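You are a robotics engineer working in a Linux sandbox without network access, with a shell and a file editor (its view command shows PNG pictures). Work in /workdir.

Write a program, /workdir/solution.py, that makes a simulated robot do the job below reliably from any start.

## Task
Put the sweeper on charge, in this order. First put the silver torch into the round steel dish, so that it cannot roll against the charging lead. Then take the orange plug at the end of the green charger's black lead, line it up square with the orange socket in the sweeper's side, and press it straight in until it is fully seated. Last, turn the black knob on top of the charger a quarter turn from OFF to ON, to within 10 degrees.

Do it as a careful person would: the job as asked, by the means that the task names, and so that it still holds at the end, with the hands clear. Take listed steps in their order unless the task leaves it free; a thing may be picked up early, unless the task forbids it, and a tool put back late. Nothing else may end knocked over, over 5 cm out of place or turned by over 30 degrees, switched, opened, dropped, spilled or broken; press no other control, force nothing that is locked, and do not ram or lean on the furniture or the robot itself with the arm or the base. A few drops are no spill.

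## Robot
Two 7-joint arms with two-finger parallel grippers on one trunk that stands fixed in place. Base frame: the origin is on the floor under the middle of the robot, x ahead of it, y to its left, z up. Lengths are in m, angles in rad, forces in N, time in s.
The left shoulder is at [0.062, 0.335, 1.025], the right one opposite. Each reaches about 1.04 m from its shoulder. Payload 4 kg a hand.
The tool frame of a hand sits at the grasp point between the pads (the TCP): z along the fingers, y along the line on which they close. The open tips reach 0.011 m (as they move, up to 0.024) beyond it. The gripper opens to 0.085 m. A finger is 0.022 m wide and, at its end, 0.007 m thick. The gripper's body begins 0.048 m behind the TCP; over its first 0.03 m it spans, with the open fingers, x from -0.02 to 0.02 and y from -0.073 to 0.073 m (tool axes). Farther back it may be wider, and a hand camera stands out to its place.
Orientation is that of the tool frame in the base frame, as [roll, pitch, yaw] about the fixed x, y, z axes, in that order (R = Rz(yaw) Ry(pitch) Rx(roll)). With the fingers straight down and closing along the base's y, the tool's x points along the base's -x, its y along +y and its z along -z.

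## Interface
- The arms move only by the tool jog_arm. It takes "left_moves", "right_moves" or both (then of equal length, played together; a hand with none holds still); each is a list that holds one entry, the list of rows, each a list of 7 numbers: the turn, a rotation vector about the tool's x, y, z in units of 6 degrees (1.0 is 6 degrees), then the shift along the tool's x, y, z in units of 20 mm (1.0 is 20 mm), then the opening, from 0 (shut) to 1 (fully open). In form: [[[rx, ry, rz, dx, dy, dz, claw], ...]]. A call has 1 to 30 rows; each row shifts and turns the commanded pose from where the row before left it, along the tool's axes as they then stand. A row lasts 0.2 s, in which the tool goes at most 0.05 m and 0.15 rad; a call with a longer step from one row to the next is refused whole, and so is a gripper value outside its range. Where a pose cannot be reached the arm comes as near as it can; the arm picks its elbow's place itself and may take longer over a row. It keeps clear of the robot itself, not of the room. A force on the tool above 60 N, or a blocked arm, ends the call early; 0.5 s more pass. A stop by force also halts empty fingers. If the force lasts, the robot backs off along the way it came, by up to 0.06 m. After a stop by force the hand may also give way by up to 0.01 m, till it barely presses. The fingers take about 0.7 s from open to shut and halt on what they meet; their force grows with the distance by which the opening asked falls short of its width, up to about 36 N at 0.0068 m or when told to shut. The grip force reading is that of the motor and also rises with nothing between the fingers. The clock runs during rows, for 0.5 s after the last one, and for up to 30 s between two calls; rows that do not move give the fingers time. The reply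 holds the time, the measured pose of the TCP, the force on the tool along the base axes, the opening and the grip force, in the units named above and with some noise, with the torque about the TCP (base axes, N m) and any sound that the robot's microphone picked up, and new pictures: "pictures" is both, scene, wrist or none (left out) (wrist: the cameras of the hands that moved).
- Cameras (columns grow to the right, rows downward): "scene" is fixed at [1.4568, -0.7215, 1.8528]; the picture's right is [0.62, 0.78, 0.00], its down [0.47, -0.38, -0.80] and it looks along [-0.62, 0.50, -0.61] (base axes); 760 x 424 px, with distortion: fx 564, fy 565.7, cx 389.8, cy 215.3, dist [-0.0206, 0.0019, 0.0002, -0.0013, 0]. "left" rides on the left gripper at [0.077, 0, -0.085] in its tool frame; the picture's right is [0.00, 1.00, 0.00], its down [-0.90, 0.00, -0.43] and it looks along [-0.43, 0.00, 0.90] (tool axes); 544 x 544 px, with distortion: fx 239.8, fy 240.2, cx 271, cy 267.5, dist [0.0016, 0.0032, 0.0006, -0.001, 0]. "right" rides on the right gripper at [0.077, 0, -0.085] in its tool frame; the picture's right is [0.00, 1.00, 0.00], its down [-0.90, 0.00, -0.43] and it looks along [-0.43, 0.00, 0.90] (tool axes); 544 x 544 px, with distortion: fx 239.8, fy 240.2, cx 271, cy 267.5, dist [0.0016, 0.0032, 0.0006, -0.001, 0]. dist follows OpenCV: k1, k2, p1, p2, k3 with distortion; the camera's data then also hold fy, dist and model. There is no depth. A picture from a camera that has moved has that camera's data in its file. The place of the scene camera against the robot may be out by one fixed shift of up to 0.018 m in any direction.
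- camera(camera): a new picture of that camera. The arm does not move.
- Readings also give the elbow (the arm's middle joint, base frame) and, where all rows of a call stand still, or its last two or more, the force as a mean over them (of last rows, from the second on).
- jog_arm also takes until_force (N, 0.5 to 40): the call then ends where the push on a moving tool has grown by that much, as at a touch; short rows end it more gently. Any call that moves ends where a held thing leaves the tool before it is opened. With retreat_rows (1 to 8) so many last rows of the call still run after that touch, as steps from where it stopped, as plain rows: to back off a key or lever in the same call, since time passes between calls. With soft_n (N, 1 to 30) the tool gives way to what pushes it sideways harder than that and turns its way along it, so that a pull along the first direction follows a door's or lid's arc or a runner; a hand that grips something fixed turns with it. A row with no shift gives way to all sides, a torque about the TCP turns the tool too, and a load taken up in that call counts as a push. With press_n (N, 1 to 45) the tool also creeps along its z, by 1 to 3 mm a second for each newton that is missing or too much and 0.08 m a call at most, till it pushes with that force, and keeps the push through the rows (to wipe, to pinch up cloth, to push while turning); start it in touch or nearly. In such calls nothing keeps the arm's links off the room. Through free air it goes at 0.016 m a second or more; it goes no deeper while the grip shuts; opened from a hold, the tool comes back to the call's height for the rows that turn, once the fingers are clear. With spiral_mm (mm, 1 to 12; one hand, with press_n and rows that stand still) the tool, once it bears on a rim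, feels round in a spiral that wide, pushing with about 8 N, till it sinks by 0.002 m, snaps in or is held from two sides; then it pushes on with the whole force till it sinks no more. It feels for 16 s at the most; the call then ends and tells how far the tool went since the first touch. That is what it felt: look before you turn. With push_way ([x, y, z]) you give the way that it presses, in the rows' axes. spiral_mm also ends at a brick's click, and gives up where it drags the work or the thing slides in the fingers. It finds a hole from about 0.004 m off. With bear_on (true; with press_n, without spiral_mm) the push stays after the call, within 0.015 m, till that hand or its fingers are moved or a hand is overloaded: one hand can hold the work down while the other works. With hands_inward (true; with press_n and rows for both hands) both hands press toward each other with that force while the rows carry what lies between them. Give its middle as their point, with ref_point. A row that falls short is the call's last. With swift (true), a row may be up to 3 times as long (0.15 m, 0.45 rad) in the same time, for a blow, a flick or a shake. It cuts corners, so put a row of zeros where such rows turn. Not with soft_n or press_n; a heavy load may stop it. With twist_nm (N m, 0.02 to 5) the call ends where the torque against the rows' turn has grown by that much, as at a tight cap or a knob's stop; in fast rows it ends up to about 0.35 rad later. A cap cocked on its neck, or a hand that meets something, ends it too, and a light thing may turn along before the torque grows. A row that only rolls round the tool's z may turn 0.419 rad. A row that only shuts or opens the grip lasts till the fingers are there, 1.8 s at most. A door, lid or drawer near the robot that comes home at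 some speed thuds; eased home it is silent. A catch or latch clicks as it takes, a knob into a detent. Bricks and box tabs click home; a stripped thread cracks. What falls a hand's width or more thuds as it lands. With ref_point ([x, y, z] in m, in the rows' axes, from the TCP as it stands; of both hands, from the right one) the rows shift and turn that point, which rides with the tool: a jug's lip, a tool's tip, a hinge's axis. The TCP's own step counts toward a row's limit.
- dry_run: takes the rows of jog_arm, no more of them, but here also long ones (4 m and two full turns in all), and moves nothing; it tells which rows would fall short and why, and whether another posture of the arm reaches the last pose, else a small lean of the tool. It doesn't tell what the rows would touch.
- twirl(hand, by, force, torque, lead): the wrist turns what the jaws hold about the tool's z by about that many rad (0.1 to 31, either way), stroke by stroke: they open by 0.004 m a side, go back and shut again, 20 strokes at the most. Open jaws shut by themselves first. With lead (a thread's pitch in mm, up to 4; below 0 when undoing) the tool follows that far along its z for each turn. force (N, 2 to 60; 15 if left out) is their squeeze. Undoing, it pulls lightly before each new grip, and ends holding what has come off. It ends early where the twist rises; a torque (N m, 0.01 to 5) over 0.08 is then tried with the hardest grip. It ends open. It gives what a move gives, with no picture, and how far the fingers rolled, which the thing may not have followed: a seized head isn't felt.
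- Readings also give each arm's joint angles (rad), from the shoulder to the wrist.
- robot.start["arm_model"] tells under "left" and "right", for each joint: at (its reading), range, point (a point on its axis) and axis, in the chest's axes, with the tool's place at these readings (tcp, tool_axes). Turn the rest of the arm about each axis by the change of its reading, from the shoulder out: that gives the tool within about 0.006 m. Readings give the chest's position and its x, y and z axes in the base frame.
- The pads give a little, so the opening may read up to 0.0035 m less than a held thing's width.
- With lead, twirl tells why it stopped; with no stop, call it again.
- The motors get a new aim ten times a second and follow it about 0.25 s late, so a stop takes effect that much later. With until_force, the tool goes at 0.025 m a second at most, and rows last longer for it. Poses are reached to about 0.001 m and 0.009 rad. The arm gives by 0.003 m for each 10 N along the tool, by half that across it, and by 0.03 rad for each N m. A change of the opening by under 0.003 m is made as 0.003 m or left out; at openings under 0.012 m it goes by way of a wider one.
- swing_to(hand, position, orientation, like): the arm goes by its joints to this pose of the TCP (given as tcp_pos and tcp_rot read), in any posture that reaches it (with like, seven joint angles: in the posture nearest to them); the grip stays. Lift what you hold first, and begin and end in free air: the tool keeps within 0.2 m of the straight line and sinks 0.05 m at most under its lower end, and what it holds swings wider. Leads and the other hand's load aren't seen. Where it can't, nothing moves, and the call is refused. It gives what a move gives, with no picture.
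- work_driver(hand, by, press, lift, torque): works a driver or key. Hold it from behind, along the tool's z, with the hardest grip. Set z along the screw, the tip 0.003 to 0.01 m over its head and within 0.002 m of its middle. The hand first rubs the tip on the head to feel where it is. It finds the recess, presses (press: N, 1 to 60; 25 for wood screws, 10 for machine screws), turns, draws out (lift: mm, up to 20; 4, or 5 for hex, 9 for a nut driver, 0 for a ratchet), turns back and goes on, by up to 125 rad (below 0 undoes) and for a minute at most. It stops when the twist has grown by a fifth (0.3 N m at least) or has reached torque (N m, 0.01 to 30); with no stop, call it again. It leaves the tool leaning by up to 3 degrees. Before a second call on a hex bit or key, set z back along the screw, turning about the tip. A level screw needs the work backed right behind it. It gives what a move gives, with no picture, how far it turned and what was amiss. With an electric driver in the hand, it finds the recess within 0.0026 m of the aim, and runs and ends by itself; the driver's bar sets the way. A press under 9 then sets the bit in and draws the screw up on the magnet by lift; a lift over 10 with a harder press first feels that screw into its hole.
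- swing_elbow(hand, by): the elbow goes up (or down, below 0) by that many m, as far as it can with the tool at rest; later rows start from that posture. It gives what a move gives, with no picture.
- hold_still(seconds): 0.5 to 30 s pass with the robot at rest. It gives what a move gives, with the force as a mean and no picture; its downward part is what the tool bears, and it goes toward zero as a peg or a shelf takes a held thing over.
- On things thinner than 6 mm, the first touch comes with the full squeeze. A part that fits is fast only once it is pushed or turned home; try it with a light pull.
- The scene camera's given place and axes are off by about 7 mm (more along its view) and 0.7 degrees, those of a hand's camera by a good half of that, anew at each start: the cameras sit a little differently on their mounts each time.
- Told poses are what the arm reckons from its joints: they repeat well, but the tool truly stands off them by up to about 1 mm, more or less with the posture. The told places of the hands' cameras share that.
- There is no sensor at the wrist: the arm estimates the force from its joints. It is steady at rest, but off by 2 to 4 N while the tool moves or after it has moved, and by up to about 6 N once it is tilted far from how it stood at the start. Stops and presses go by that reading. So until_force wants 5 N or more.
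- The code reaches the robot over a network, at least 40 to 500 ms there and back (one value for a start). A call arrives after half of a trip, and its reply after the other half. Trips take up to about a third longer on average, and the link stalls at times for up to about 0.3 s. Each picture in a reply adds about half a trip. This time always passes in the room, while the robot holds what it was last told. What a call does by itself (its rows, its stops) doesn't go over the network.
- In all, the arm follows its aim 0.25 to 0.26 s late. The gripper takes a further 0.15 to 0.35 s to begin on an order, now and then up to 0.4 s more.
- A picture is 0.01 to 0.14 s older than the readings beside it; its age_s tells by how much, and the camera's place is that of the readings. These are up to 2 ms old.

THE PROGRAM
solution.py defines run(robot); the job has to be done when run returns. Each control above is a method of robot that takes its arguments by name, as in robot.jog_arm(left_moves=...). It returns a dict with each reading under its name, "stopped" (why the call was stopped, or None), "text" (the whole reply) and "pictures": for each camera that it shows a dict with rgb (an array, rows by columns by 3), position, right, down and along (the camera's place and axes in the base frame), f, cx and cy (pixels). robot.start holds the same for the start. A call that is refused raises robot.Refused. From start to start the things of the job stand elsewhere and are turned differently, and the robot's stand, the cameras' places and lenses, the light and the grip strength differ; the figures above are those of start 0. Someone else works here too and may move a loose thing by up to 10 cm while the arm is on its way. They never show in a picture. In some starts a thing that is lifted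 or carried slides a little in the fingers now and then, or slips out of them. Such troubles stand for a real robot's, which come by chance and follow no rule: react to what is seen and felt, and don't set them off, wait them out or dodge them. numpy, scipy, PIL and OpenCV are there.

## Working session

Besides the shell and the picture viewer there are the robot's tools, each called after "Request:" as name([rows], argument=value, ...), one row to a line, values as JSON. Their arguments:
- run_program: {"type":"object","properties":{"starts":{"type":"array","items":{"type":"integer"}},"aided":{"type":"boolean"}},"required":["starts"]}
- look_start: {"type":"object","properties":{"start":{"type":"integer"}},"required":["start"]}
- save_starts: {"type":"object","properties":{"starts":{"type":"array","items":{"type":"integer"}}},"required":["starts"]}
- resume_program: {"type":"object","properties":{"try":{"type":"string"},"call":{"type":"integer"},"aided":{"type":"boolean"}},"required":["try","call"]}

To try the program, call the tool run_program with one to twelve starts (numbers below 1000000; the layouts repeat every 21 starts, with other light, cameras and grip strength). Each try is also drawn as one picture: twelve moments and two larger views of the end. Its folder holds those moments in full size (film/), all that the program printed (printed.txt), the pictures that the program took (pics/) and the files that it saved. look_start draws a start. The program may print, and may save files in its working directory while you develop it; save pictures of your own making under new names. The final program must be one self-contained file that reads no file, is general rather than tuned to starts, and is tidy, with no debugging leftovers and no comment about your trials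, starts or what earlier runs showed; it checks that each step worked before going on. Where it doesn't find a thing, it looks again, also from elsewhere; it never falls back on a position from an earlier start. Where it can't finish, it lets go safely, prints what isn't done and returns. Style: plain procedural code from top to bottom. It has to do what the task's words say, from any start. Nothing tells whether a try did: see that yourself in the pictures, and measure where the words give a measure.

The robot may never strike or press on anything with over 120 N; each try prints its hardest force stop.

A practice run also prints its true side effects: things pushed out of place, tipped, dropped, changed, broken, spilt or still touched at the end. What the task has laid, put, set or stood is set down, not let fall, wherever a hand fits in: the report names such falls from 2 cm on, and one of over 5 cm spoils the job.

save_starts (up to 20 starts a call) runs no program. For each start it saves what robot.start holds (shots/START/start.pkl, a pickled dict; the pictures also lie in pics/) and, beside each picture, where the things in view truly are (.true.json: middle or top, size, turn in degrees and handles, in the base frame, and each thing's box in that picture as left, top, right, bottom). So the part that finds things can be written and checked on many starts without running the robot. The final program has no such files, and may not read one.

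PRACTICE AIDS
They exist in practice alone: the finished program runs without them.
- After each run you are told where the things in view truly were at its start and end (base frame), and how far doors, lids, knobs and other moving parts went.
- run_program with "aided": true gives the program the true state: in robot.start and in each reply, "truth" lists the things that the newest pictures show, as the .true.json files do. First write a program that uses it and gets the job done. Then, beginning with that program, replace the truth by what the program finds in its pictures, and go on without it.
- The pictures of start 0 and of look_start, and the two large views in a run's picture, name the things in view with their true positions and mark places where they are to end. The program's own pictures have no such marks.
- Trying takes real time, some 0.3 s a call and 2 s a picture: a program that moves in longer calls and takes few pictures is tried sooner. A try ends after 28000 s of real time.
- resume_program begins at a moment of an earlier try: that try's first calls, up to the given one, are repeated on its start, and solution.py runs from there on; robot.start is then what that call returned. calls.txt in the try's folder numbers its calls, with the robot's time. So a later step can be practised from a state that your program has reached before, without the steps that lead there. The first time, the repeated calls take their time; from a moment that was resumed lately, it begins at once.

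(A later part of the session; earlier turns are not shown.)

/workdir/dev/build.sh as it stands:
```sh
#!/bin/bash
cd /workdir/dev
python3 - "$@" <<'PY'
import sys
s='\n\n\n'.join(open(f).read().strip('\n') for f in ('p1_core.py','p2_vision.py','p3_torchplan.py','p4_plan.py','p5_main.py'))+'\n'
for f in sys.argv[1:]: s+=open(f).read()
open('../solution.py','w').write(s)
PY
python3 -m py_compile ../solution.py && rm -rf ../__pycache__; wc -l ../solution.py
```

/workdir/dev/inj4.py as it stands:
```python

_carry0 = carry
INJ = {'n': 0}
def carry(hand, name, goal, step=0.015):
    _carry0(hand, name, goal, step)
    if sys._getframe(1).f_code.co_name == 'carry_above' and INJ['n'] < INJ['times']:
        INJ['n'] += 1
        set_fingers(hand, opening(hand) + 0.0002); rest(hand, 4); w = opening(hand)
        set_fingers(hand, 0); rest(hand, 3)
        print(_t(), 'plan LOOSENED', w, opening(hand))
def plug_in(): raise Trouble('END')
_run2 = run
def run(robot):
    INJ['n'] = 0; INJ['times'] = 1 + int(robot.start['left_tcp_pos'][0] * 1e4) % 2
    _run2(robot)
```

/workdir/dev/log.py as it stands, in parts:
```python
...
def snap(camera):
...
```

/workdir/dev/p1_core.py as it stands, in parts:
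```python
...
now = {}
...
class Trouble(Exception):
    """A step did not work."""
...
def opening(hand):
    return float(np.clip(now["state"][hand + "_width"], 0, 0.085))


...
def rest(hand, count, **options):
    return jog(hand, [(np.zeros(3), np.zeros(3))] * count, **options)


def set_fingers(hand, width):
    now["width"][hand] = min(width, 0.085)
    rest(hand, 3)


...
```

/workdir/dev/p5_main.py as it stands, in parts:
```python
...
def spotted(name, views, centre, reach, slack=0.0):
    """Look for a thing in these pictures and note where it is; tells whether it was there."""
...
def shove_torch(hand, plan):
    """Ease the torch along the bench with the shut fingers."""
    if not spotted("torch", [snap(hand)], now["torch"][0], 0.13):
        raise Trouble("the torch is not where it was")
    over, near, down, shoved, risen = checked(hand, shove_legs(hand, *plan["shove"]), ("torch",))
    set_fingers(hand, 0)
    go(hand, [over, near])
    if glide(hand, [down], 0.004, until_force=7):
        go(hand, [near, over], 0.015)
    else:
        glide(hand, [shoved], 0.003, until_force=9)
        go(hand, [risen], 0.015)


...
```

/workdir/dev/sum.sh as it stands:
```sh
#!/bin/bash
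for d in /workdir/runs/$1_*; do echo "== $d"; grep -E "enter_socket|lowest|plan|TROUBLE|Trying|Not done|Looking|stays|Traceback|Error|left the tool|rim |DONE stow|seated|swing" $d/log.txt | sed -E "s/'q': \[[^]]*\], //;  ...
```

```bash
cd /workdir; dev/sum.sh 027
```

```text
== /workdir/runs/027_start0
  11.8 plan {'hand': 'left', 'score': -0.4, 'grip': [-0.05, 0.93, 0.01, 1.0], 'skew': 0.0, 'roll': -0.15, 'into_dish': True}
  31.9   jog left 6 {} [ 0.8749 -0.1188  0.9689] F [-0.8  2.5 -0.7] w 0.0 row 5 (left hand): the held thing left the tool; the commanded pose is now the measured one []
Trying again, since the torch slipped out of the fingers.
  42.3 plan {'hand': 'left', 'score': -0.4, 'grip': [-0.05, 0.93, 0.01, 1.0], 'skew': 0.0, 'roll': -0.15, 'into_dish': True}
  70.2 plan LOOSENED 0.0301 0.0
       lowest 0.875 true [0.889, 0.953] tcp [ 0.8788 -0.0715  1.0033]
Trying again, since the torch slipped out of the fingers.
  82.4 plan None
  82.4 plan None
  82.4 plan {'hand': 'right', 'score': -10.32, 'shove': [0.12, 0.0, 0.26, 0.96, 1.57]}
Trying again, since the torch is not where it was.
 112.2 plan None
 112.2 plan None
 112.2 plan {'hand': 'right', 'score': -10.35, 'shove': [0.12, 0.0, 0.26, 0.96, 4.71]}
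Trying again, since the torch is not where it was.
 126.9 plan None
 126.9 plan None
 126.9 plan {'hand': 'right', 'score': -10.26, 'shove': [0.12, 0.0, 0.26, 0.96, 4.71]}
Trying again, since the torch is not where it was.
 141.5 plan None
 141.5 plan None
 141.5 plan {'hand': 'right', 'score': -10.24, 'shove': [0.12, 0.0, 0.26, 0.96, 4.71]}
Trying again, since the torch is not where it was.
 155.9 plan None
 155.9 plan None
 155.9 plan {'hand': 'right', 'score': -10.32, 'shove': [0.12, 0.0, 0.26, 0.96, 4.71]}
Trying again, since the torch is not where it was.
 170.5 plan None
 170.5 plan None
 170.5 plan {'hand': 'right', 'score': -10.3, 'shove': [0.12, 0.0, 0.26, 0.96, 4.71]}
Trying again, since the torch is not where it was.
 184.9 plan None
 184.9 plan None
 184.9 plan {'hand': 'right', 'score': -10.3, 'shove': [0.12, 0.0, 0.26, 0.96, 1.57]}
Trying again, since the torch is not where it was.
 208.9 plan None
 208.9 plan None
 208.9 plan {'hand': 'right', 'score': -10.35, 'shove': [0.12, 0.0, 0.26, 0.96, 4.71]}
Trying again, since the torch is not where it was.
 223.2 plan None
 223.2 plan None
 223.2 plan {'hand': 'right', 'score': -10.35, 'shove': [0.12, 0.0, 0.26, 0.96, 1.57]}
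Trying again, since the torch is not where it was.
 245.9 plan None
 245.9 plan None
 245.9 plan {'hand': 'right', 'score': -10.32, 'shove': [0.12, 0.0, 0.26, 0.96, 4.71]}
 266.7 stow_torch TROUBLE the torch does not lie in the dish
Not done: torch into the dish; plug into the socket; knob to ON, since the torch does not lie in the dish.
== /workdir/runs/027_start1
  15.7 plan {'hand': 'left', 'score': -0.26, 'grip': [-0.01, 0.84, 0.01, 1.0], 'skew': 0.0, 'roll': -0.15, 'into_dish': True}
  52.8 plan LOOSENED 0.0299 0.0
       lowest 0.897 true [0.887, 0.951] tcp [ 0.8774 -0.0325  0.993 ]
Trying again, since the torch slipped out of the fingers.
  67.0 plan None
  67.0 plan None
  67.0 plan {'hand': 'right', 'score': -9.68, 'shove': [-0.12, 0.0, 0.52, 0.61, 1.57]}
  88.2   swing True left [ 0.38  0.01 -0.1   1.21  0.    1.92  2.66] [0.49 0.01 0.   1.2  0.   1.93 2.66]
  88.2   swing True left [ 0.38  0.01 -0.1   1.21  0.    1.92  2.66] [0.49 0.01 0.   1.2  0.   1.93 2.66]
 119.0 plan {'hand': 'left', 'score': -0.98, 'grip': [0.01, 0.84, 0.01, 1.0], 'skew': 0.0, 'roll': -0.3, 'into_dish': True}
 119.0 plan {'hand': 'left', 'score': 0.1, 'grip': [0.01, 0.84, 0.01, 1.0], 'skew': 0.0, 'roll': -0.3, 'into_dish': False}
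 172.1 plan {'hand': 'left', 'score': -0.0, 'grip': [-0.05, 0.84, 0.01, 1.0], 'skew': 0.0, 'roll': 0.0, 'into_dish': True}
       lowest 0.969 true [0.958, 1.025] tcp [ 0.857  -0.0292  1.0036]
       rim (array([0.9584, 0.056 , 0.942 ]), np.float32(0.44431794)) clear 0.89
 213.9 DONE stow_torch {'centre': [0.934, 0.062, 0.947], 'yaw': -14.0, 'tilt': 108, 'foot_top_z': [0.907, 0.987], '_n': 17}
Not done: plug into the socket; knob to ON, since END.
== /workdir/runs/027_start15
  11.4 plan {'hand': 'right', 'score': -0.43, 'grip': [-0.03, 0.84, 0.01, 1.0], 'skew': 0.0, 'roll': -0.3, 'into_dish': True}
  30.1 take TROUBLE the right arm has no free way from where it stands
Trying again, since the right arm has no free way from where it stands.
  42.2 plan None
  42.2 plan {'hand': 'right', 'score': 0.72, 'grip': [0.01, 0.0, 0.01, 1.0], 'skew': 0.0, 'roll': 0.3, 'into_dish': False}
  83.0 plan {'hand': 'right', 'score': 0.14, 'grip': [-0.03, 0.84, 0.01, 1.0], 'skew': 0.0, 'roll': 0.0, 'into_dish': True}
 115.2 plan LOOSENED 0.03 0.0
       lowest 0.879 true [0.89, 0.953] tcp [ 0.8179 -0.1041  0.9997]
Trying again, since the torch slipped out of the fingers.
 129.1 plan {'hand': 'right', 'score': 0.2, 'grip': [-0.03, 0.84, 0.01, 1.0], 'skew': 0.0, 'roll': 0.0, 'into_dish': True}
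       lowest 0.963 true [0.958, 1.02] tcp [ 0.8073 -0.1003  0.9976]
       rim (array([ 0.9397, -0.0182,  0.942 ]), np.float32(0.55580205)) clear 0.81
 172.6 DONE stow_torch {'centre': [0.92, -0.028, 0.951], 'yaw': 20.0, 'tilt': 38, 'foot_top_z': [0.903, 1.0], '_n': 18}
Not done: plug into the socket; knob to ON, since END.
== /workdir/runs/027_start17
  11.8 plan {'hand': 'left', 'score': 0.1, 'grip': [-0.01, 0.84, 0.01, 1.0], 'skew': 0.0, 'roll': -0.15, 'into_dish': True}
  38.5 plan LOOSENED 0.0296 0.0
       lowest 0.897 true [0.889, 0.953] tcp [ 0.8645 -0.0588  0.9949]
Trying again, since the torch slipped out of the fingers.
  51.3 plan {'hand': 'left', 'score': -0.2, 'grip': [-0.05, 0.93, 0.01, 1.0], 'skew': 0.0, 'roll': 0.0, 'into_dish': True}
       lowest 0.969 true [0.962, 1.026] tcp [ 0.8356 -0.0271  1.002 ]
       rim (array([0.9366, 0.0324, 0.942 ]), np.float32(0.577466)) clear 0.86
Trying again, since the left hand fell short (None).
  93.9 DONE stow_torch {'centre': [0.917, 0.038, 0.951], 'yaw': -12.0, 'tilt': 38, 'foot_top_z': [0.903, 0.998], '_n': 10}
Not done: plug into the socket; knob to ON, since END.
== /workdir/runs/027_start20
  14.9 plan {'hand': 'right', 'score': -0.14, 'grip': [-0.03, 0.84, 0.01, 1.0], 'skew': 0.0, 'roll': 0.15, 'into_dish': True}
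  45.3 plan LOOSENED 0.03 0.0
       lowest 0.909 true [0.89, 0.953] tcp [ 0.8537 -0.1263  0.9994]
Trying again, since the torch slipped out of the fingers.
  58.1 plan {'hand': 'right', 'score': -0.04, 'grip': [-0.05, 0.84, 0.01, 1.0], 'skew': 0.0, 'roll': 0.0, 'into_dish': True}
       lowest 0.970 true [0.963, 1.025] tcp [ 0.8293 -0.1307  1.0028]
       rim (array([ 0.9671, -0.0207,  0.942 ]), np.float32(0.529346)) clear 0.89
 101.2 DONE stow_torch {'centre': [0.946, -0.029, 0.951], 'yaw': 11.0, 'tilt': 38, 'foot_top_z': [0.903, 1.0], '_n': 10}
Not done: plug into the socket; knob to ON, since END.
 109.1   swing True right [ 0.4   0.05 -0.13  1.16  0.01  1.93  2.61] [0.52 0.05 0.   1.16 0.   1.93 2.62]
== /workdir/runs/027_start4
  14.0 plan None
  14.0 plan {'hand': 'right', 'score': -0.46, 'grip': [0.01, -0.26, 0.01, -1.0], 'skew': 0.0, 'roll': 0.3, 'into_dish': False}
  59.6 plan {'hand': 'right', 'score': -0.16, 'grip': [-0.05, 0.93, 0.01, 1.0], 'skew': 0.0, 'roll': 0.0, 'into_dish': True}
  87.3 plan LOOSENED 0.0305 0.0
       lowest 0.882 true [0.889, 0.953] tcp [ 0.8053 -0.0776  1.0037]
Trying again, since the torch slipped out of the fingers.
 100.3 plan {'hand': 'right', 'score': -0.08, 'grip': [-0.05, 0.93, 0.01, 1.0], 'skew': 0.0, 'roll': 0.0, 'into_dish': True}
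       lowest 0.965 true [0.96, 1.028] tcp [ 0.8076 -0.0597  1.0029]
       rim (array([ 0.9952, -0.0542,  0.942 ]), np.float32(0.61056083)) clear 0.82
 136.5 DONE stow_torch {'centre': [0.967, -0.06, 0.952], 'yaw': 7.0, 'tilt': 38, 'foot_top_z': [0.903, 1.0], '_n': 14}
Not done: plug into the socket; knob to ON, since END.
 147.2   swing True right [ 0.4   0.09 -0.17  1.11  0.01  1.94  2.58] [ 0.51  0.09 -0.04  1.12  0.    1.93  2.59]
```

```bash
cd /workdir/runs; sed -E "s/'q': \[[^]]*\], //; s/stopped in row/row/" 027_start0/log.txt | cut -c1-200 | sed -n 22,48p; echo; sed -E "s/'q': \[[^]]*\], //; s/stopped in row/row/" 027_start17/log.txt | cut -c1-200 | tail -22; echo;  sed -E "s/'q': \[[^]]*\], //; s/stopped in row/row/" 027_start15/log.txt | cut -c1-200 | sed -n 10,26p; tail -12 027_start17/calls.txt
```

```text
  23.4 snap 3 left take
       see torch left 0.92 [ 0.9043 -0.159   0.919 ] -56 err [ 2.3 -1.  -3. ] yaw -0.2 tilt 0
  27.6   jog left 11 {'until_force': 9} [ 0.8741 -0.1183  0.927 ] F [-1.   2.1 -2.5] w 0.0464 None []
  30.6 took torch 0.0296 [ 0.874  -0.1181  0.9274]
  31.9   jog left 6 {} [ 0.8749 -0.1188  0.9689] F [-0.8  2.5 -0.7] w 0.0 row 5 (left hand): the held thing left the tool; the commanded pose is now the measured one []
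Trying again, since the torch slipped out of the fingers.
  37.5   jog left 6 {'until_force': 15} [ 0.8394 -0.0756  1.0256] F [-1.3  2.1 -1.2] w 0.0504 None []
  42.3 snap 4 left look_at ('mount', array([ 0.0023, -0.0003, -0.0017]), 0.93)
       see dish left 1.10 [0.9685 0.0038 0.942 ] 0 err [-0.5  0.8 21. ]
       see torch left 0.93 [ 0.9029 -0.1526  0.919 ] -57 err [ 0.9  4.4 -3. ] yaw 1.2 tilt 0
  42.3 plan {'hand': 'left', 'score': -0.4, 'grip': [-0.05, 0.93, 0.01, 1.0], 'skew': 0.0, 'roll': -0.15, 'into_dish': True}
  49.9 snap 5 left take
       see torch left 0.93 [ 0.9053 -0.1584  0.919 ] -57 err [ 3.3 -1.4 -3. ] yaw 0.8 tilt 0
  53.4 snap 6 left take
       see torch left 0.93 [ 0.901  -0.1534  0.919 ] -57 err [-1.   3.6 -3. ] yaw 1.2 tilt 0
  57.5   jog left 11 {'until_force': 9} [ 0.8714 -0.1125  0.9277] F [ 2.   1.7 -0.4] w 0.0464 None []
  60.4 took torch 0.0296 [ 0.8717 -0.112   0.9272]
  70.2 plan LOOSENED 0.0301 0.0
  70.2 snap 7 left pass_rim
       lowest 0.875 true [0.889, 0.953] tcp [ 0.8788 -0.0715  1.0033]
Trying again, since the torch slipped out of the fingers.
  78.0   jog left 6 {'until_force': 15} [ 0.8299 -0.0411  1.1453] F [ 0.2  1.8 -1.2] w 0.0499 None []
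  82.4 snap 8 left look_at ('mount', array([ 0.0023, -0.0003, -0.0017]), 0.93)
       see dish left 1.04 [0.9686 0.0041 0.942 ] 0 err [-0.4  1.1 21. ]
       see torch left 0.86 [ 0.9183 -0.0835  0.919 ] -42 err [-1.7  3.5 -2. ] yaw 2.3 tilt 36
  82.4 plan None
  82.4 snap 9 scene stow_torch

       see torch left 0.83 [ 0.8778 -0.0604  0.919 ] -31 err [-2.2  1.6 -2. ] yaw 1.9 tilt 36
  51.3 plan {'hand': 'left', 'score': -0.2, 'grip': [-0.05, 0.93, 0.01, 1.0], 'skew': 0.0, 'roll': 0.0, 'into_dish': True}
  60.5 snap 6 left take
       see torch left 0.84 [ 0.8749 -0.0641  0.919 ] -31 err [-5.1 -2.1 -2. ] yaw 2.1 tilt 36
  63.9 snap 7 left take
       see torch left 0.83 [ 0.8755 -0.0616  0.919 ] -32 err [-4.5  0.4 -2. ] yaw 1.3 tilt 36
  67.9   jog left 11 {'until_force': 9} [ 0.8326 -0.0348  0.9287] F [ 1.4 -4.2 -2.3] w 0.0562 None []
  70.8 took torch 0.03 [ 0.8327 -0.0346  0.9291]
  73.8 snap 8 left pass_rim
       lowest 0.969 true [0.962, 1.026] tcp [ 0.8356 -0.0271  1.002 ]
  75.9 snap 9 left lay_torch
      TRUE torch {'centre': [0.914, 0.039, 0.995], 'yaw': -12.0, 'tilt': 36, 'foot_top_z': [0.96, 1.03], '_n': 9} tcp [0.8598 0.0456 1.0061]
       rim (array([0.9366, 0.0324, 0.942 ]), np.float32(0.577466)) clear 0.86
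  78.6   jog left 10 {'until_force': 7} [0.8641 0.0455 0.975 ] F [ 1.8 -4.  -1.2] w 0.03 None []
  80.8   jog left 8 {'until_force': 5} [0.8651 0.0439 0.9705] F [ 1.1 -2.   2.8] w 0.03 None []
Trying again, since the left hand fell short (None).
  90.1   jog left 6 {'until_force': 15} [0.7745 0.0598 1.1023] F [ 3.1 -3.2 -1.1] w 0.0502 None []
  93.9 snap 10 left look_at ('mount', array([-0.0031,  0.0015, -0.0035]), 0.93)
       see dish left 1.03 [0.9368 0.0325 0.942 ] 0 err [-1.2 -0.5 21. ]
       see torch left 1.07 [0.9175 0.0352 0.9463] -10 err [ 0.5 -2.8 -4.7] yaw 1.8 tilt 38
  93.9 DONE stow_torch {'centre': [0.917, 0.038, 0.951], 'yaw': -12.0, 'tilt': 38, 'foot_top_z': [0.903, 0.998], '_n': 10}
Not done: plug into the socket; knob to ON, since END.

       see torch scene 0.94 [ 0.8663 -0.1901  0.919 ] 49 err [-3.7 12.9 -3. ] yaw -0.1 tilt 0
       see torch right 0.00 [ 0.4616 -0.0499  0.919 ] -137 err [-408.4  153.1   -3. ] yaw 174.5 tilt 0
       see torch left 0.59 [0.8563 0.3309 0.919 ] -140 err [-13.7 533.9  -3. ] yaw 170.9 tilt 0
       see plug scene 0.93 [0.6801 0.1217 0.918 ] 45 err [-8.9 12.7  0. ] yaw -0.4 tilt 90
       see plug right -0.10 [ 0.5351 -0.1285  0.918 ] 0 err [-153.9 -237.5    0. ] yaw -45.0 tilt 90
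       see plug left 0.81 [0.6919 0.1061 0.918 ] 45 err [ 2.9 -2.9  0. ] yaw -0.3 tilt 90
  11.4 snap 1 right look_at ('mount', array([ 0.0004, -0.0022,  0.0042]), 1.0)
       see dish right 1.15 [ 0.9388 -0.0171  0.942 ] 0 err [-2.2  1.9 21. ]
       see torch right 0.80 [ 0.868  -0.2041  0.919 ] 50 err [-2.  -1.1 -3. ] yaw 1.3 tilt 0
  11.4 plan {'hand': 'right', 'score': -0.43, 'grip': [-0.03, 0.84, 0.01, 1.0], 'skew': 0.0, 'roll': -0.3, 'into_dish': True}
  20.0 snap 2 right take
       see torch right 0.86 [ 0.8667 -0.2052  0.919 ] 49 err [-3.3 -2.2 -3. ] yaw 0.5 tilt 0
  24.4 snap 3 right take
       see torch right 0.54 [ 0.7999 -0.2485  0.919 ] 51 err [-0.1  3.5 -3. ] yaw -0.6 tilt 0
  30.1 snap 4 right take
       see torch right 0.85 [ 0.7962 -0.2545  0.919 ] 52 err [-3.8 -2.5 -3. ] yaw 0.2 tilt 0
  30.1 take TROUBLE the right arm has no free way from where it stands
38 75.9 s jog_arm
39 76.0 s camera
40 78.6 s jog_arm
41 80.8 s jog_arm
42 83.2 s jog_arm
43 85.0 s jog_arm
44 86.4 s jog_arm
45 90.1 s jog_arm
46 92.0 s jog_arm
47 93.9 s swing_to
48 94.0 s camera
49 104.8 s swing_to
```

```bash
cd /workdir/dev
python3 - <<'PY'
s=open('p5_main.py').read()
s=s.replace('''    if not spotted("torch", [snap(hand)], now["torch"][0], 0.13):
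        raise Trouble("the torch is not where it was")
    over, near, down, shoved''','''    over, near, down, shoved''')
open('p5_main.py','w').write(s)
s=open('inj4.py').read()
s=s.replace("set_fingers(hand, opening(hand) + 0.0002); rest(hand, 4); w = opening(hand)","set_fingers(hand, opening(hand) - 0.0004); rest(hand, 2); w = opening(hand), now['state'][hand + '_grip_force']")
open('inj4.py','w').write(s)
PY
./build.sh log.py inj4.py
```

```text
1929 ../solution.py
```

Request:
run_program(starts=[0,4,19], aided=true)

```text
start 0: the program ran to its end; ended at 279 s after 122 calls; force stops 0; side effects: none; picture: runs/028_start0/film.png
truly, at the start (base frame, m): torch middle [0.902, -0.158, 0.922], turned -56.0 degrees; steel parts dish middle [0.969, 0.003, 0.921], turned -49.0 degrees; orange charge plug middle [0.725, 0.074, 0.918], turned -45.0 degrees; orange charge socket middle [0.603, 0.37, 0.859], turned -45.0 degrees; charger switch middle [0.466, -0.247, 1.01], turned to 0.0 degrees (shut 0.0, open 90.0); sweeper key middle [0.629, 0.474, 1.165], turned -45.0 degrees; blue horn button middle [0.666, 0.444, 1.155], slid to -0.0 (shut 0.0, open 0.004)
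truly, at the end (base frame, m): torch middle [0.948, 0.007, 0.951], turned 7.0 degrees; steel parts dish middle [0.972, 0.008, 0.921], turned -50.0 degrees; orange charge plug middle [0.725, 0.074, 0.918], turned -45.0 degrees; orange charge socket middle [0.603, 0.37, 0.859], turned -45.0 degrees; charger switch middle [0.466, -0.247, 1.01], turned to 0.0 degrees (shut 0.0, open 90.0); sweeper key middle [0.629, 0.474, 1.165], turned -45.0 degrees; blue horn button middle [0.666, 0.444, 1.155], slid to -0.0 (shut 0.0, open 0.004)
truly, parts that move: charger switch turns from 0 (shut) to 90 (open) degrees: 0 at the start, 0 to 0 on the way, 0 at the end; blue horn button slides from 0 (shut) to 4 (open) mm: -0 at the start, -0 to -0 on the way, -0 at the end; left cab door turns from 0 (shut) to 100 (open) degrees: 0 at the start, 0 to 0 on the way, 0 at the end
Trying again, since the torch slipped out of the fingers.
Trying again, since the torch slipped out of the fingers.
Trying again, since the torch slipped out of the fingers.
Trying again, since the torch slipped out of the fingers.
Not done: plug into the socket; knob to ON, since END.

start 4: the program ran to its end; ended at 208 s after 99 calls; force stops 0; side effects: none; picture: runs/028_start4/film.png
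truly, at the start (base frame, m): torch middle [0.832, -0.13, 0.922], turned 122.0 degrees; steel parts dish middle [0.998, -0.058, 0.921], turned -72.0 degrees; orange charge plug middle [0.689, 0.109, 0.918], turned -45.0 degrees; orange charge socket middle [0.568, 0.405, 0.859], turned -45.0 degrees; charger switch middle [0.431, -0.212, 1.01], turned to 0.0 degrees (shut 0.0, open 90.0); measuring jug middle [0.594, -0.339, 0.972], turned 55.0 degrees; sweeper key middle [0.594, 0.509, 1.165], turned -45.0 degrees; blue horn button middle [0.631, 0.48, 1.155], slid to -0.0 (shut 0.0, open 0.004); charger cord middle [0.593, -0.041, 0.905]; key switch middle [0.594, 0.509, 1.145], turned to 0.0 degrees (shut 0.0, open 60.0)
truly, at the end (base frame, m): torch middle [0.973, -0.06, 0.952], turned 9.0 degrees; steel parts dish middle [0.998, -0.058, 0.921], turned -72.0 degrees; orange charge plug middle [0.689, 0.109, 0.918], turned -45.0 degrees; orange charge socket middle [0.568, 0.405, 0.859], turned -45.0 degrees; charger switch middle [0.431, -0.212, 1.01], turned to 0.0 degrees (shut 0.0, open 90.0); measuring jug middle [0.594, -0.339, 0.972], turned 55.0 degrees; sweeper key middle [0.594, 0.509, 1.165], turned -45.0 degrees; charger cord middle [0.592, -0.041, 0.905]; blue horn button middle [0.631, 0.48, 1.155], slid to -0.0 (shut 0.0, open 0.004); key switch middle [0.594, 0.509, 1.145], turned to 0.0 degrees (shut 0.0, open 60.0)
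truly, parts that move: charger switch turns from 0 (shut) to 90 (open) degrees: 0 at the start, 0 to 0 on the way, 0 at the end; blue horn button slides from 0 (shut) to 4 (open) mm: -0 at the start, -0 to -0 on the way, -0 at the end; key switch turns from 0 (shut) to 60 (open) degrees: 0 at the start, 0 to 0 on the way, 0 at the end
Trying again, since the torch slipped out of the fingers.
Trying again, since the torch slipped out of the fingers.
Trying again, since the torch slipped out of the fingers.
Not done: plug into the socket; knob to ON, since END.

start 19: the program ran to its end; ended at 148 s after 66 calls; force stops 0; side effects: none; picture: runs/028_start19/film.png
truly, at the start (base frame, m): torch middle [0.886, -0.169, 0.922], turned -71.0 degrees; steel parts dish middle [0.993, -0.023, 0.921], turned -46.0 degrees; orange charge plug middle [0.689, 0.109, 0.918], turned -45.0 degrees; orange charge socket middle [0.568, 0.405, 0.859], turned -45.0 degrees; charger switch middle [0.431, -0.212, 1.01], turned to 0.0 degrees (shut 0.0, open 90.0); sweeper key middle [0.594, 0.509, 1.165], turned -45.0 degrees; blue horn button middle [0.631, 0.48, 1.155], slid to -0.0 (shut 0.0, open 0.004); key switch middle [0.594, 0.509, 1.145], turned to 0.0 degrees (shut 0.0, open 60.0)
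truly, at the end (base frame, m): torch middle [0.972, -0.028, 0.951], turned 17.0 degrees; steel parts dish middle [0.993, -0.023, 0.921], turned -46.0 degrees; orange charge plug middle [0.689, 0.109, 0.918], turned -45.0 degrees; orange charge socket middle [0.568, 0.405, 0.859], turned -45.0 degrees; charger switch middle [0.431, -0.212, 1.01], turned to 0.0 degrees (shut 0.0, open 90.0); sweeper key middle [0.594, 0.509, 1.165], turned -45.0 degrees; blue horn button middle [0.631, 0.48, 1.155], slid to -0.0 (shut 0.0, open 0.004); key switch middle [0.594, 0.509, 1.145], turned to 0.0 degrees (shut 0.0, open 60.0)
truly, parts that move: charger switch turns from 0 (shut) to 90 (open) degrees: 0 at the start, 0 to 0 on the way, 0 at the end; blue horn button slides from 0 (shut) to 4 (open) mm: -0 at the start, -0 to -0 on the way, -0 at the end; key switch turns from 0 (shut) to 60 (open) degrees: 0 at the start, 0 to 0 on the way, 0 at the end
Trying again, since the torch slipped out of the fingers.
Not done: plug into the socket; knob to ON, since END.
```

```bash
cd /workdir; dev/sum.sh 028
```

```text
== /workdir/runs/028_start0
  11.3 plan {'hand': 'left', 'score': -0.4, 'grip': [-0.05, 0.93, 0.01, 1.0], 'skew': 0.0, 'roll': -0.15, 'into_dish': True}
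  39.3 plan LOOSENED (0.0296, 0.0) 0.0
       lowest 0.895 true [0.889, 0.953] tcp [ 0.8806 -0.0756  1.0037]
Trying again, since the torch slipped out of the fingers.
  51.8 plan None
  51.8 plan None
  51.8 plan {'hand': 'right', 'score': -10.25, 'shove': [0.12, 0.0, 0.26, 0.96, 1.57]}
  89.8 plan {'hand': 'left', 'score': -0.61, 'grip': [-0.05, 0.93, 0.01, 1.0], 'skew': 0.0, 'roll': -0.15, 'into_dish': True}
  89.8 plan {'hand': 'left', 'score': -0.15, 'grip': [-0.05, 0.7, 0.01, 1.0], 'skew': 0.15, 'roll': 0.0, 'into_dish': False}
 126.5   jog left 5 {} [ 0.8383 -0.0773  0.9559] F [-1.9  1.3  1.6] w 0.0 row 5 (left hand): the held thing left the tool; the commanded pose is now the measured one []
Trying again, since the torch slipped out of the fingers.
 138.4 plan {'hand': 'left', 'score': -0.02, 'grip': [-0.05, 0.93, 0.01, 1.0], 'skew': 0.0, 'roll': 0.0, 'into_dish': True}
 165.6 plan LOOSENED (0.0301, 0.0) 0.0
       lowest 0.874 true [0.889, 0.953] tcp [ 0.833  -0.0735  1.0016]
Trying again, since the torch slipped out of the fingers.
 178.6 plan {'hand': 'left', 'score': -0.07, 'grip': [-0.05, 0.93, 0.01, 1.0], 'skew': 0.0, 'roll': 0.0, 'into_dish': True}
 200.2   jog left 6 {} [ 0.8282 -0.068   0.9812] F [-0.3 -0.4 -0.5] w 0.0 row 6 (left hand): the held thing left the tool; the commanded pose is now the measured one []
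Trying again, since the torch slipped out of the fingers.
 211.6 plan {'hand': 'right', 'score': -0.04, 'grip': [-0.05, 0.93, 0.01, 1.0], 'skew': 0.0, 'roll': 0.0, 'into_dish': True}
       lowest 0.964 true [0.96, 1.028] tcp [ 0.8231 -0.0627  1.0018]
       rim (array([0.9715, 0.0094, 0.942 ]), np.float32(0.6076859)) clear 0.86
 264.9 DONE stow_torch {'centre': [0.948, 0.007, 0.951], 'yaw': 7.0, 'tilt': 38, 'foot_top_z': [0.903, 0.998], '_n': 23}
Not done: plug into the socket; knob to ON, since END.
== /workdir/runs/028_start19
  10.5 plan None
  10.5 plan {'hand': 'right', 'score': -1.17, 'grip': [0.01, 0.84, 0.01, 1.0], 'skew': 0.3, 'roll': -0.3, 'into_dish': False}
  51.9 plan {'hand': 'right', 'score': -0.01, 'grip': [-0.05, 0.93, 0.01, 1.0], 'skew': 0.0, 'roll': 0.0, 'into_dish': True}
  82.6 plan LOOSENED (0.03, 0.0) 0.0
       lowest 0.892 true [0.889, 0.953] tcp [ 0.8723 -0.1028  1.0028]
Trying again, since the torch slipped out of the fingers.
  96.7 plan {'hand': 'right', 'score': -0.0, 'grip': [-0.05, 0.93, 0.01, 1.0], 'skew': 0.0, 'roll': 0.0, 'into_dish': True}
       lowest 0.969 true [0.962, 1.027] tcp [ 0.8648 -0.1022  1.0021]
       rim (array([ 0.9934, -0.0216,  0.942 ]), np.float32(0.5922992)) clear 0.87
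 139.1 DONE stow_torch {'centre': [0.972, -0.028, 0.951], 'yaw': 17.0, 'tilt': 38, 'foot_top_z': [0.903, 0.998], '_n': 14}
Not done: plug into the socket; knob to ON, since END.
== /workdir/runs/028_start4
  13.6 plan None
  13.6 plan {'hand': 'right', 'score': -0.46, 'grip': [0.01, -0.26, 0.01, -1.0], 'skew': 0.0, 'roll': 0.3, 'into_dish': False}
  37.4   jog right 42 {} [ 0.7934 -0.1337  0.9598] F [ 1.8 -2.  -0.2] w 0.0 row 16 (right hand): the held thing left the tool; the commanded pose is now the measured one []
Trying again, since the torch slipped out of the fingers.
  47.1 plan None
  47.1 plan {'hand': 'right', 'score': -0.07, 'grip': [-0.03, -0.52, 0.01, -1.0], 'skew': 0.0, 'roll': 0.0, 'into_dish': False}
  68.4   jog right 30 {} [ 0.8081 -0.1234  0.9583] F [ 2.7 -1.8 -2.6] w 0.0 row 8 (right hand): the held thing left the tool; the commanded pose is now the measured one []
Trying again, since the torch slipped out of the fingers.
  78.4 plan None
  78.4 plan {'hand': 'right', 'score': 0.19, 'grip': [0.01, -0.26, 0.01, -1.0], 'skew': 0.0, 'roll': 0.15, 'into_dish': False}
 119.6 plan {'hand': 'right', 'score': -0.15, 'grip': [-0.05, 0.93, 0.01, 1.0], 'skew': 0.0, 'roll': 0.0, 'into_dish': True}
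 146.7 plan LOOSENED (0.0295, 0.0) 0.0
       lowest 0.879 true [0.9, 0.944] tcp [ 0.8054 -0.085   1.0029]
Trying again, since the torch slipped out of the fingers.
 159.7 plan {'hand': 'right', 'score': -0.13, 'grip': [-0.05, 0.93, 0.01, 1.0], 'skew': 0.0, 'roll': 0.0, 'into_dish': True}
       lowest 0.970 true [0.974, 1.019] tcp [ 0.8037 -0.0827  1.0026]
       rim (array([ 0.9961, -0.0572,  0.942 ]), np.float32(0.5361083)) clear 0.82
 197.5 DONE stow_torch {'centre': [0.973, -0.06, 0.952], 'yaw': 9.0, 'tilt': 13, 'foot_top_z': [0.911, 0.992], '_n': 22}
Not done: plug into the socket; knob to ON, since END.
 208.0   swing True right [ 0.41  0.09 -0.16  1.12  0.01  1.93  2.58] [ 0.51  0.09 -0.04  1.12  0.    1.93  2.59]
```

```bash
cd /workdir/dev
sed -i 's/opening(hand) - 0.0004); rest(hand, 2)/opening(hand) - 0.002); rest(hand, 4)/' inj4.py; ./build.sh log.py inj4.py
```

```text
1929 ../solution.py
```

Request:
run_program(starts=[43,30,20], aided=true)

```text
start 43: the program ran to its end; ended at 78 s after 32 calls; force stops 0; side effects: none; picture: runs/029_start43/film.png
truly, at the start (base frame, m): torch middle [0.863, -0.105, 0.922], turned -62.0 degrees; steel parts dish middle [0.959, 0.055, 0.921], turned 44.0 degrees; orange charge plug middle [0.689, 0.18, 0.918], turned -45.0 degrees; orange charge socket middle [0.568, 0.476, 0.859], turned -45.0 degrees; charger switch middle [0.431, -0.141, 1.01], turned to 0.0 degrees (shut 0.0, open 90.0); measuring jug middle [0.594, -0.269, 0.972], turned 55.0 degrees; charger cord middle [0.593, 0.03, 0.905]
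truly, at the end (base frame, m): torch middle [0.938, 0.069, 0.952], turned -30.0 degrees; steel parts dish middle [0.959, 0.055, 0.921], turned 44.0 degrees; orange charge plug middle [0.689, 0.18, 0.918], turned -45.0 degrees; orange charge socket middle [0.568, 0.476, 0.859], turned -45.0 degrees; charger switch middle [0.431, -0.141, 1.01], turned to 0.0 degrees (shut 0.0, open 90.0); measuring jug middle [0.594, -0.269, 0.972], turned 55.0 degrees; charger cord middle [0.593, 0.03, 0.905]
truly, parts that move: charger switch turns from 0 (shut) to 90 (open) degrees: 0 at the start, 0 to 0 on the way, 0 at the end
Not done: plug into the socket; knob to ON, since END.

start 30: the program ran to its end; ended at 164 s after 69 calls; force stops 0; side effects: none; picture: runs/029_start30/film.png
truly, at the start (base frame, m): torch middle [0.841, -0.106, 0.922], turned 45.0 degrees; steel parts dish middle [0.953, 0.072, 0.921], turned 122.0 degrees; orange charge plug middle [0.725, 0.144, 0.918], turned -45.0 degrees; orange charge socket middle [0.603, 0.441, 0.859], turned -45.0 degrees; charger switch middle [0.466, -0.176, 1.01], turned to 0.0 degrees (shut 0.0, open 90.0); measuring jug middle [0.629, -0.304, 0.972], turned 55.0 degrees
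truly, at the end (base frame, m): torch middle [0.926, 0.078, 0.952], turned -10.0 degrees; steel parts dish middle [0.953, 0.072, 0.921], turned 123.0 degrees; orange charge plug middle [0.725, 0.144, 0.918], turned -45.0 degrees; orange charge socket middle [0.603, 0.441, 0.859], turned -45.0 degrees; charger switch middle [0.466, -0.176, 1.01], turned to 0.0 degrees (shut 0.0, open 90.0); measuring jug middle [0.629, -0.304, 0.972], turned 55.0 degrees
truly, parts that move: charger switch turns from 0 (shut) to 90 (open) degrees: 0 at the start, 0 to 0 on the way, 0 at the end
Trying again, since the torch slipped out of the fingers.
Not done: plug into the socket; knob to ON, since END.

start 20: the program ran to its end; ended at 76 s after 30 calls; force stops 0; side effects: none; picture: runs/029_start20/film.png
truly, at the start (base frame, m): torch middle [0.863, -0.173, 0.922], turned -7.0 degrees; steel parts dish middle [0.967, -0.02, 0.921], turned -132.0 degrees; orange charge plug middle [0.689, 0.109, 0.918], turned -45.0 degrees; orange charge socket middle [0.568, 0.405, 0.859], turned -45.0 degrees; charger switch middle [0.431, -0.212, 1.01], turned to 0.0 degrees (shut 0.0, open 90.0); measuring jug middle [0.594, -0.339, 0.972], turned 55.0 degrees; sweeper key middle [0.594, 0.509, 1.165], turned -45.0 degrees; blue horn button middle [0.631, 0.48, 1.155], slid to -0.0 (shut 0.0, open 0.004); charger cord middle [0.593, -0.041, 0.905]
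truly, at the end (base frame, m): torch middle [0.945, -0.025, 0.951], turned 2.0 degrees; steel parts dish middle [0.967, -0.02, 0.921], turned -132.0 degrees; orange charge plug middle [0.689, 0.109, 0.918], turned -45.0 degrees; orange charge socket middle [0.568, 0.405, 0.859], turned -45.0 degrees; charger switch middle [0.431, -0.212, 1.01], turned to 0.0 degrees (shut 0.0, open 90.0); measuring jug middle [0.594, -0.339, 0.972], turned 55.0 degrees; sweeper key middle [0.594, 0.509, 1.165], turned -45.0 degrees; blue horn button middle [0.631, 0.48, 1.155], slid to -0.0 (shut 0.0, open 0.004); charger cord middle [0.593, -0.041, 0.905]
truly, parts that move: charger switch turns from 0 (shut) to 90 (open) degrees: 0 at the start, 0 to 0 on the way, 0 at the end; blue horn button slides from 0 (shut) to 4 (open) mm: -0 at the start, -0 to -0 on the way, -0 at the end
Not done: plug into the socket; knob to ON, since END.
```

```bash
cd /workdir; dev/sum.sh 029
```

```text
== /workdir/runs/029_start20
  14.9 plan {'hand': 'right', 'score': -0.14, 'grip': [-0.03, 0.84, 0.01, 1.0], 'skew': 0.0, 'roll': 0.15, 'into_dish': True}
  44.5 plan LOOSENED (0.0284, 26.5) 0.0284
       lowest 0.940 true [0.936, 1.031] tcp [ 0.8535 -0.1278  0.9985]
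       lowest 0.961 true [0.956, 1.05] tcp [ 0.8536 -0.1263  1.0188]
       rim (array([ 0.9684, -0.0227,  0.942 ]), np.float32(0.43224698)) clear 0.77
  64.0 DONE stow_torch {'centre': [0.945, -0.025, 0.951], 'yaw': 2.0, 'tilt': 38, 'foot_top_z': [0.903, 1.0], '_n': 7}
Not done: plug into the socket; knob to ON, since END.
== /workdir/runs/029_start30
  12.2 plan None
  12.2 plan {'hand': 'right', 'score': 1.17, 'grip': [0.01, 0.52, 0.01, 1.0], 'skew': 0.0, 'roll': 0.0, 'into_dish': False}
  48.3 plan {'hand': 'left', 'score': 0.03, 'grip': [-0.03, 0.84, 0.01, 1.0], 'skew': 0.0, 'roll': 0.0, 'into_dish': True}
  87.9   jog left 6 {} [ 0.8118 -0.0971  0.9732] F [-1.   1.3  2.4] w 0.0 row 5 (left hand): the held thing left the tool; the commanded pose is now the measured one []
Trying again, since the torch slipped out of the fingers.
  99.2 plan {'hand': 'left', 'score': 0.18, 'grip': [-0.01, 0.84, 0.01, 1.0], 'skew': 0.0, 'roll': 0.0, 'into_dish': True}
 129.8 plan LOOSENED (0.03, 20.4) 0.03
       lowest 0.954 true [0.96, 1.01] tcp [ 0.8629 -0.0198  0.9947]
       rim (array([0.9519, 0.0757, 0.942 ]), np.float32(0.49262625)) clear 0.73
 147.8 DONE stow_torch {'centre': [0.926, 0.078, 0.952], 'yaw': -10.0, 'tilt': 13, 'foot_top_z': [0.912, 0.993], '_n': 13}
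Not done: plug into the socket; knob to ON, since END.
== /workdir/runs/029_start43
  11.6 plan {'hand': 'left', 'score': -0.21, 'grip': [-0.01, 0.84, 0.01, 1.0], 'skew': 0.0, 'roll': -0.15, 'into_dish': True}
  42.6 plan LOOSENED (0.0296, 16.1) 0.0296
       lowest 0.958 true [0.96, 1.011] tcp [ 0.8757 -0.0348  0.9937]
  51.4 plan LOOSENED (0.0296, 16.6) 0.0296
       rim (array([0.9563, 0.0564, 0.942 ]), np.float32(0.49062398)) clear 0.72
  66.2 DONE stow_torch {'centre': [0.938, 0.069, 0.952], 'yaw': -30.0, 'tilt': 13, 'foot_top_z': [0.911, 0.992], '_n': 6}
Not done: plug into the socket; knob to ON, since END.
```

```bash
cd /workdir/dev
cat >> inj4.py <<'EOF'
_tg = torch_grips
def torch_grips():
    g, w = _tg()
    return g, w + 0.5 * (g[:, 0] < -0.04) * (g[:, 1] > 0)
EOF
sed -i "s/INJ\['times'\] = .*/INJ['times'] = 2/; s/opening(hand) - 0.002)/opening(hand) - 0.0015)/" inj4.py; ./build.sh log.py inj4.py
```

```text
1933 ../solution.py
```

Request:
run_program(starts=[43,20,18,26], aided=true)

```text
start 43: the program ran to its end; ended at 238 s after 100 calls; force stops 0; side effects: none; picture: runs/030_start43/film.png
truly, at the start (base frame, m): torch middle [0.863, -0.105, 0.922], turned -62.0 degrees; steel parts dish middle [0.959, 0.055, 0.921], turned 44.0 degrees; orange charge plug middle [0.689, 0.18, 0.918], turned -45.0 degrees; orange charge socket middle [0.568, 0.476, 0.859], turned -45.0 degrees; charger switch middle [0.431, -0.141, 1.01], turned to 0.0 degrees (shut 0.0, open 90.0); measuring jug middle [0.594, -0.269, 0.972], turned 55.0 degrees; charger cord middle [0.593, 0.03, 0.905]
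truly, at the end (base frame, m): torch middle [0.919, 0.082, 0.951], turned -24.0 degrees; steel parts dish middle [0.958, 0.069, 0.921], turned 32.0 degrees; orange charge plug middle [0.689, 0.18, 0.918], turned -45.0 degrees; orange charge socket middle [0.568, 0.476, 0.859], turned -45.0 degrees; charger switch middle [0.431, -0.141, 1.01], turned to 0.0 degrees (shut 0.0, open 90.0); measuring jug middle [0.594, -0.269, 0.972], turned 55.0 degrees; charger cord middle [0.593, 0.03, 0.905]
truly, parts that move: charger switch turns from 0 (shut) to 90 (open) degrees: 0 at the start, 0 to 0 on the way, 0 at the end
Trying again, since the left arm has no free way from where it stands.
Trying again, since the torch slipped out of the fingers.
Trying again, since the torch slipped out of the fingers.
Not done: plug into the socket; knob to ON, since END.

start 20: the program ran to its end; ended at 177 s after 69 calls; force stops 0; side effects: none; picture: runs/030_start20/film.png
truly, at the start (base frame, m): torch middle [0.863, -0.173, 0.922], turned -7.0 degrees; steel parts dish middle [0.967, -0.02, 0.921], turned -132.0 degrees; orange charge plug middle [0.689, 0.109, 0.918], turned -45.0 degrees; orange charge socket middle [0.568, 0.405, 0.859], turned -45.0 degrees; charger switch middle [0.431, -0.212, 1.01], turned to 0.0 degrees (shut 0.0, open 90.0); measuring jug middle [0.594, -0.339, 0.972], turned 55.0 degrees; sweeper key middle [0.594, 0.509, 1.165], turned -45.0 degrees; blue horn button middle [0.631, 0.48, 1.155], slid to -0.0 (shut 0.0, open 0.004); charger cord middle [0.593, -0.041, 0.905]
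truly, at the end (base frame, m): torch middle [0.931, -0.019, 0.942], turned 164.0 degrees; steel parts dish middle [0.968, -0.02, 0.921], turned -132.0 degrees; orange charge plug middle [0.689, 0.109, 0.918], turned -45.0 degrees; orange charge socket middle [0.568, 0.405, 0.859], turned -45.0 degrees; charger switch middle [0.431, -0.212, 1.01], turned to 0.0 degrees (shut 0.0, open 90.0); measuring jug middle [0.594, -0.339, 0.972], turned 55.0 degrees; sweeper key middle [0.594, 0.509, 1.165], turned -45.0 degrees; blue horn button middle [0.631, 0.48, 1.155], slid to -0.0 (shut 0.0, open 0.004); charger cord middle [0.593, -0.041, 0.905]
truly, parts that move: charger switch turns from 0 (shut) to 90 (open) degrees: 0 at the start, 0 to 0 on the way, 0 at the end; blue horn button slides from 0 (shut) to 4 (open) mm: -0 at the start, -0 to -0 on the way, -0 at the end
Trying again, since the right arm has no free way from where it stands.
Not done: torch into the dish; plug into the socket; knob to ON, since no hand can take the torch.

start 18: the program ran to its end; ended at 112 s after 57 calls; force stops 0; side effects: none; picture: runs/030_start18/film.png
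truly, at the start (base frame, m): torch middle [0.72, 0.47, 0.922], turned 90.0 degrees; steel parts dish middle [0.767, 0.668, 0.921], turned -66.0 degrees; orange charge plug middle [0.46, 0.565, 0.918], turned 0.0 degrees; orange charge socket middle [0.165, 0.688, 0.859], turned 0.0 degrees; charger switch middle [0.504, 0.155, 1.01], turned to 0.0 degrees (shut 0.0, open 90.0); charger cord middle [0.498, 0.39, 0.905]; blue horn button middle [0.157, 0.785, 1.155], slid to -0.0 (shut 0.0, open 0.004)
truly, at the end (base frame, m): torch middle [0.743, 0.654, 0.949], turned 37.0 degrees; steel parts dish middle [0.767, 0.668, 0.921], turned -66.0 degrees; orange charge plug middle [0.46, 0.565, 0.918], turned 0.0 degrees; orange charge socket middle [0.165, 0.688, 0.859], turned 0.0 degrees; charger switch middle [0.504, 0.155, 1.01], turned to 0.0 degrees (shut 0.0, open 90.0); charger cord middle [0.498, 0.39, 0.905]; blue horn button middle [0.157, 0.785, 1.155], slid to -0.0 (shut 0.0, open 0.004)
truly, parts that move: charger switch turns from 0 (shut) to 90 (open) degrees: 0 at the start, 0 to 0 on the way, 0 at the end; blue horn button slides from 0 (shut) to 4 (open) mm: -0 at the start, -0 to -0 on the way, -0 at the end
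Trying again, since the torch is not where it was.
Trying again, since the torch is not where it was.
Not done: plug into the socket; knob to ON, since END.

start 26: the program ran to its end; ended at 329 s after 148 calls; force stops 0; side effects: none; picture: runs/030_start26/film.png
truly, at the start (base frame, m): torch middle [0.806, -0.141, 0.922], turned 45.0 degrees; steel parts dish middle [0.95, -0.019, 0.921], turned 31.0 degrees; orange charge plug middle [0.689, 0.109, 0.918], turned -45.0 degrees; orange charge socket middle [0.568, 0.405, 0.859], turned -45.0 degrees; charger switch middle [0.431, -0.212, 1.01], turned to 0.0 degrees (shut 0.0, open 90.0); measuring jug middle [0.594, -0.339, 0.972], turned 55.0 degrees; charger cord middle [0.593, -0.041, 0.905]
truly, at the end (base frame, m): torch middle [0.928, -0.009, 0.949], turned -23.0 degrees; steel parts dish middle [0.95, -0.019, 0.921], turned 31.0 degrees; orange charge plug middle [0.689, 0.109, 0.918], turned -45.0 degrees; orange charge socket middle [0.568, 0.405, 0.859], turned -45.0 degrees; charger switch middle [0.431, -0.212, 1.01], turned to 0.0 degrees (shut 0.0, open 90.0); measuring jug middle [0.594, -0.339, 0.972], turned 55.0 degrees; charger cord middle [0.593, -0.041, 0.905]
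truly, parts that move: charger switch turns from 0 (shut) to 90 (open) degrees: 0 at the start, 0 to 0 on the way, 0 at the end
Trying again, since the torch slipped out of the fingers.
Trying again, since the torch slipped out of the fingers.
Trying again, since the torch slipped out of the fingers.
Trying again, since the torch slipped out of the fingers.
Trying again, since the torch slipped out of the fingers.
Not done: plug into the socket; knob to ON, since END.
```

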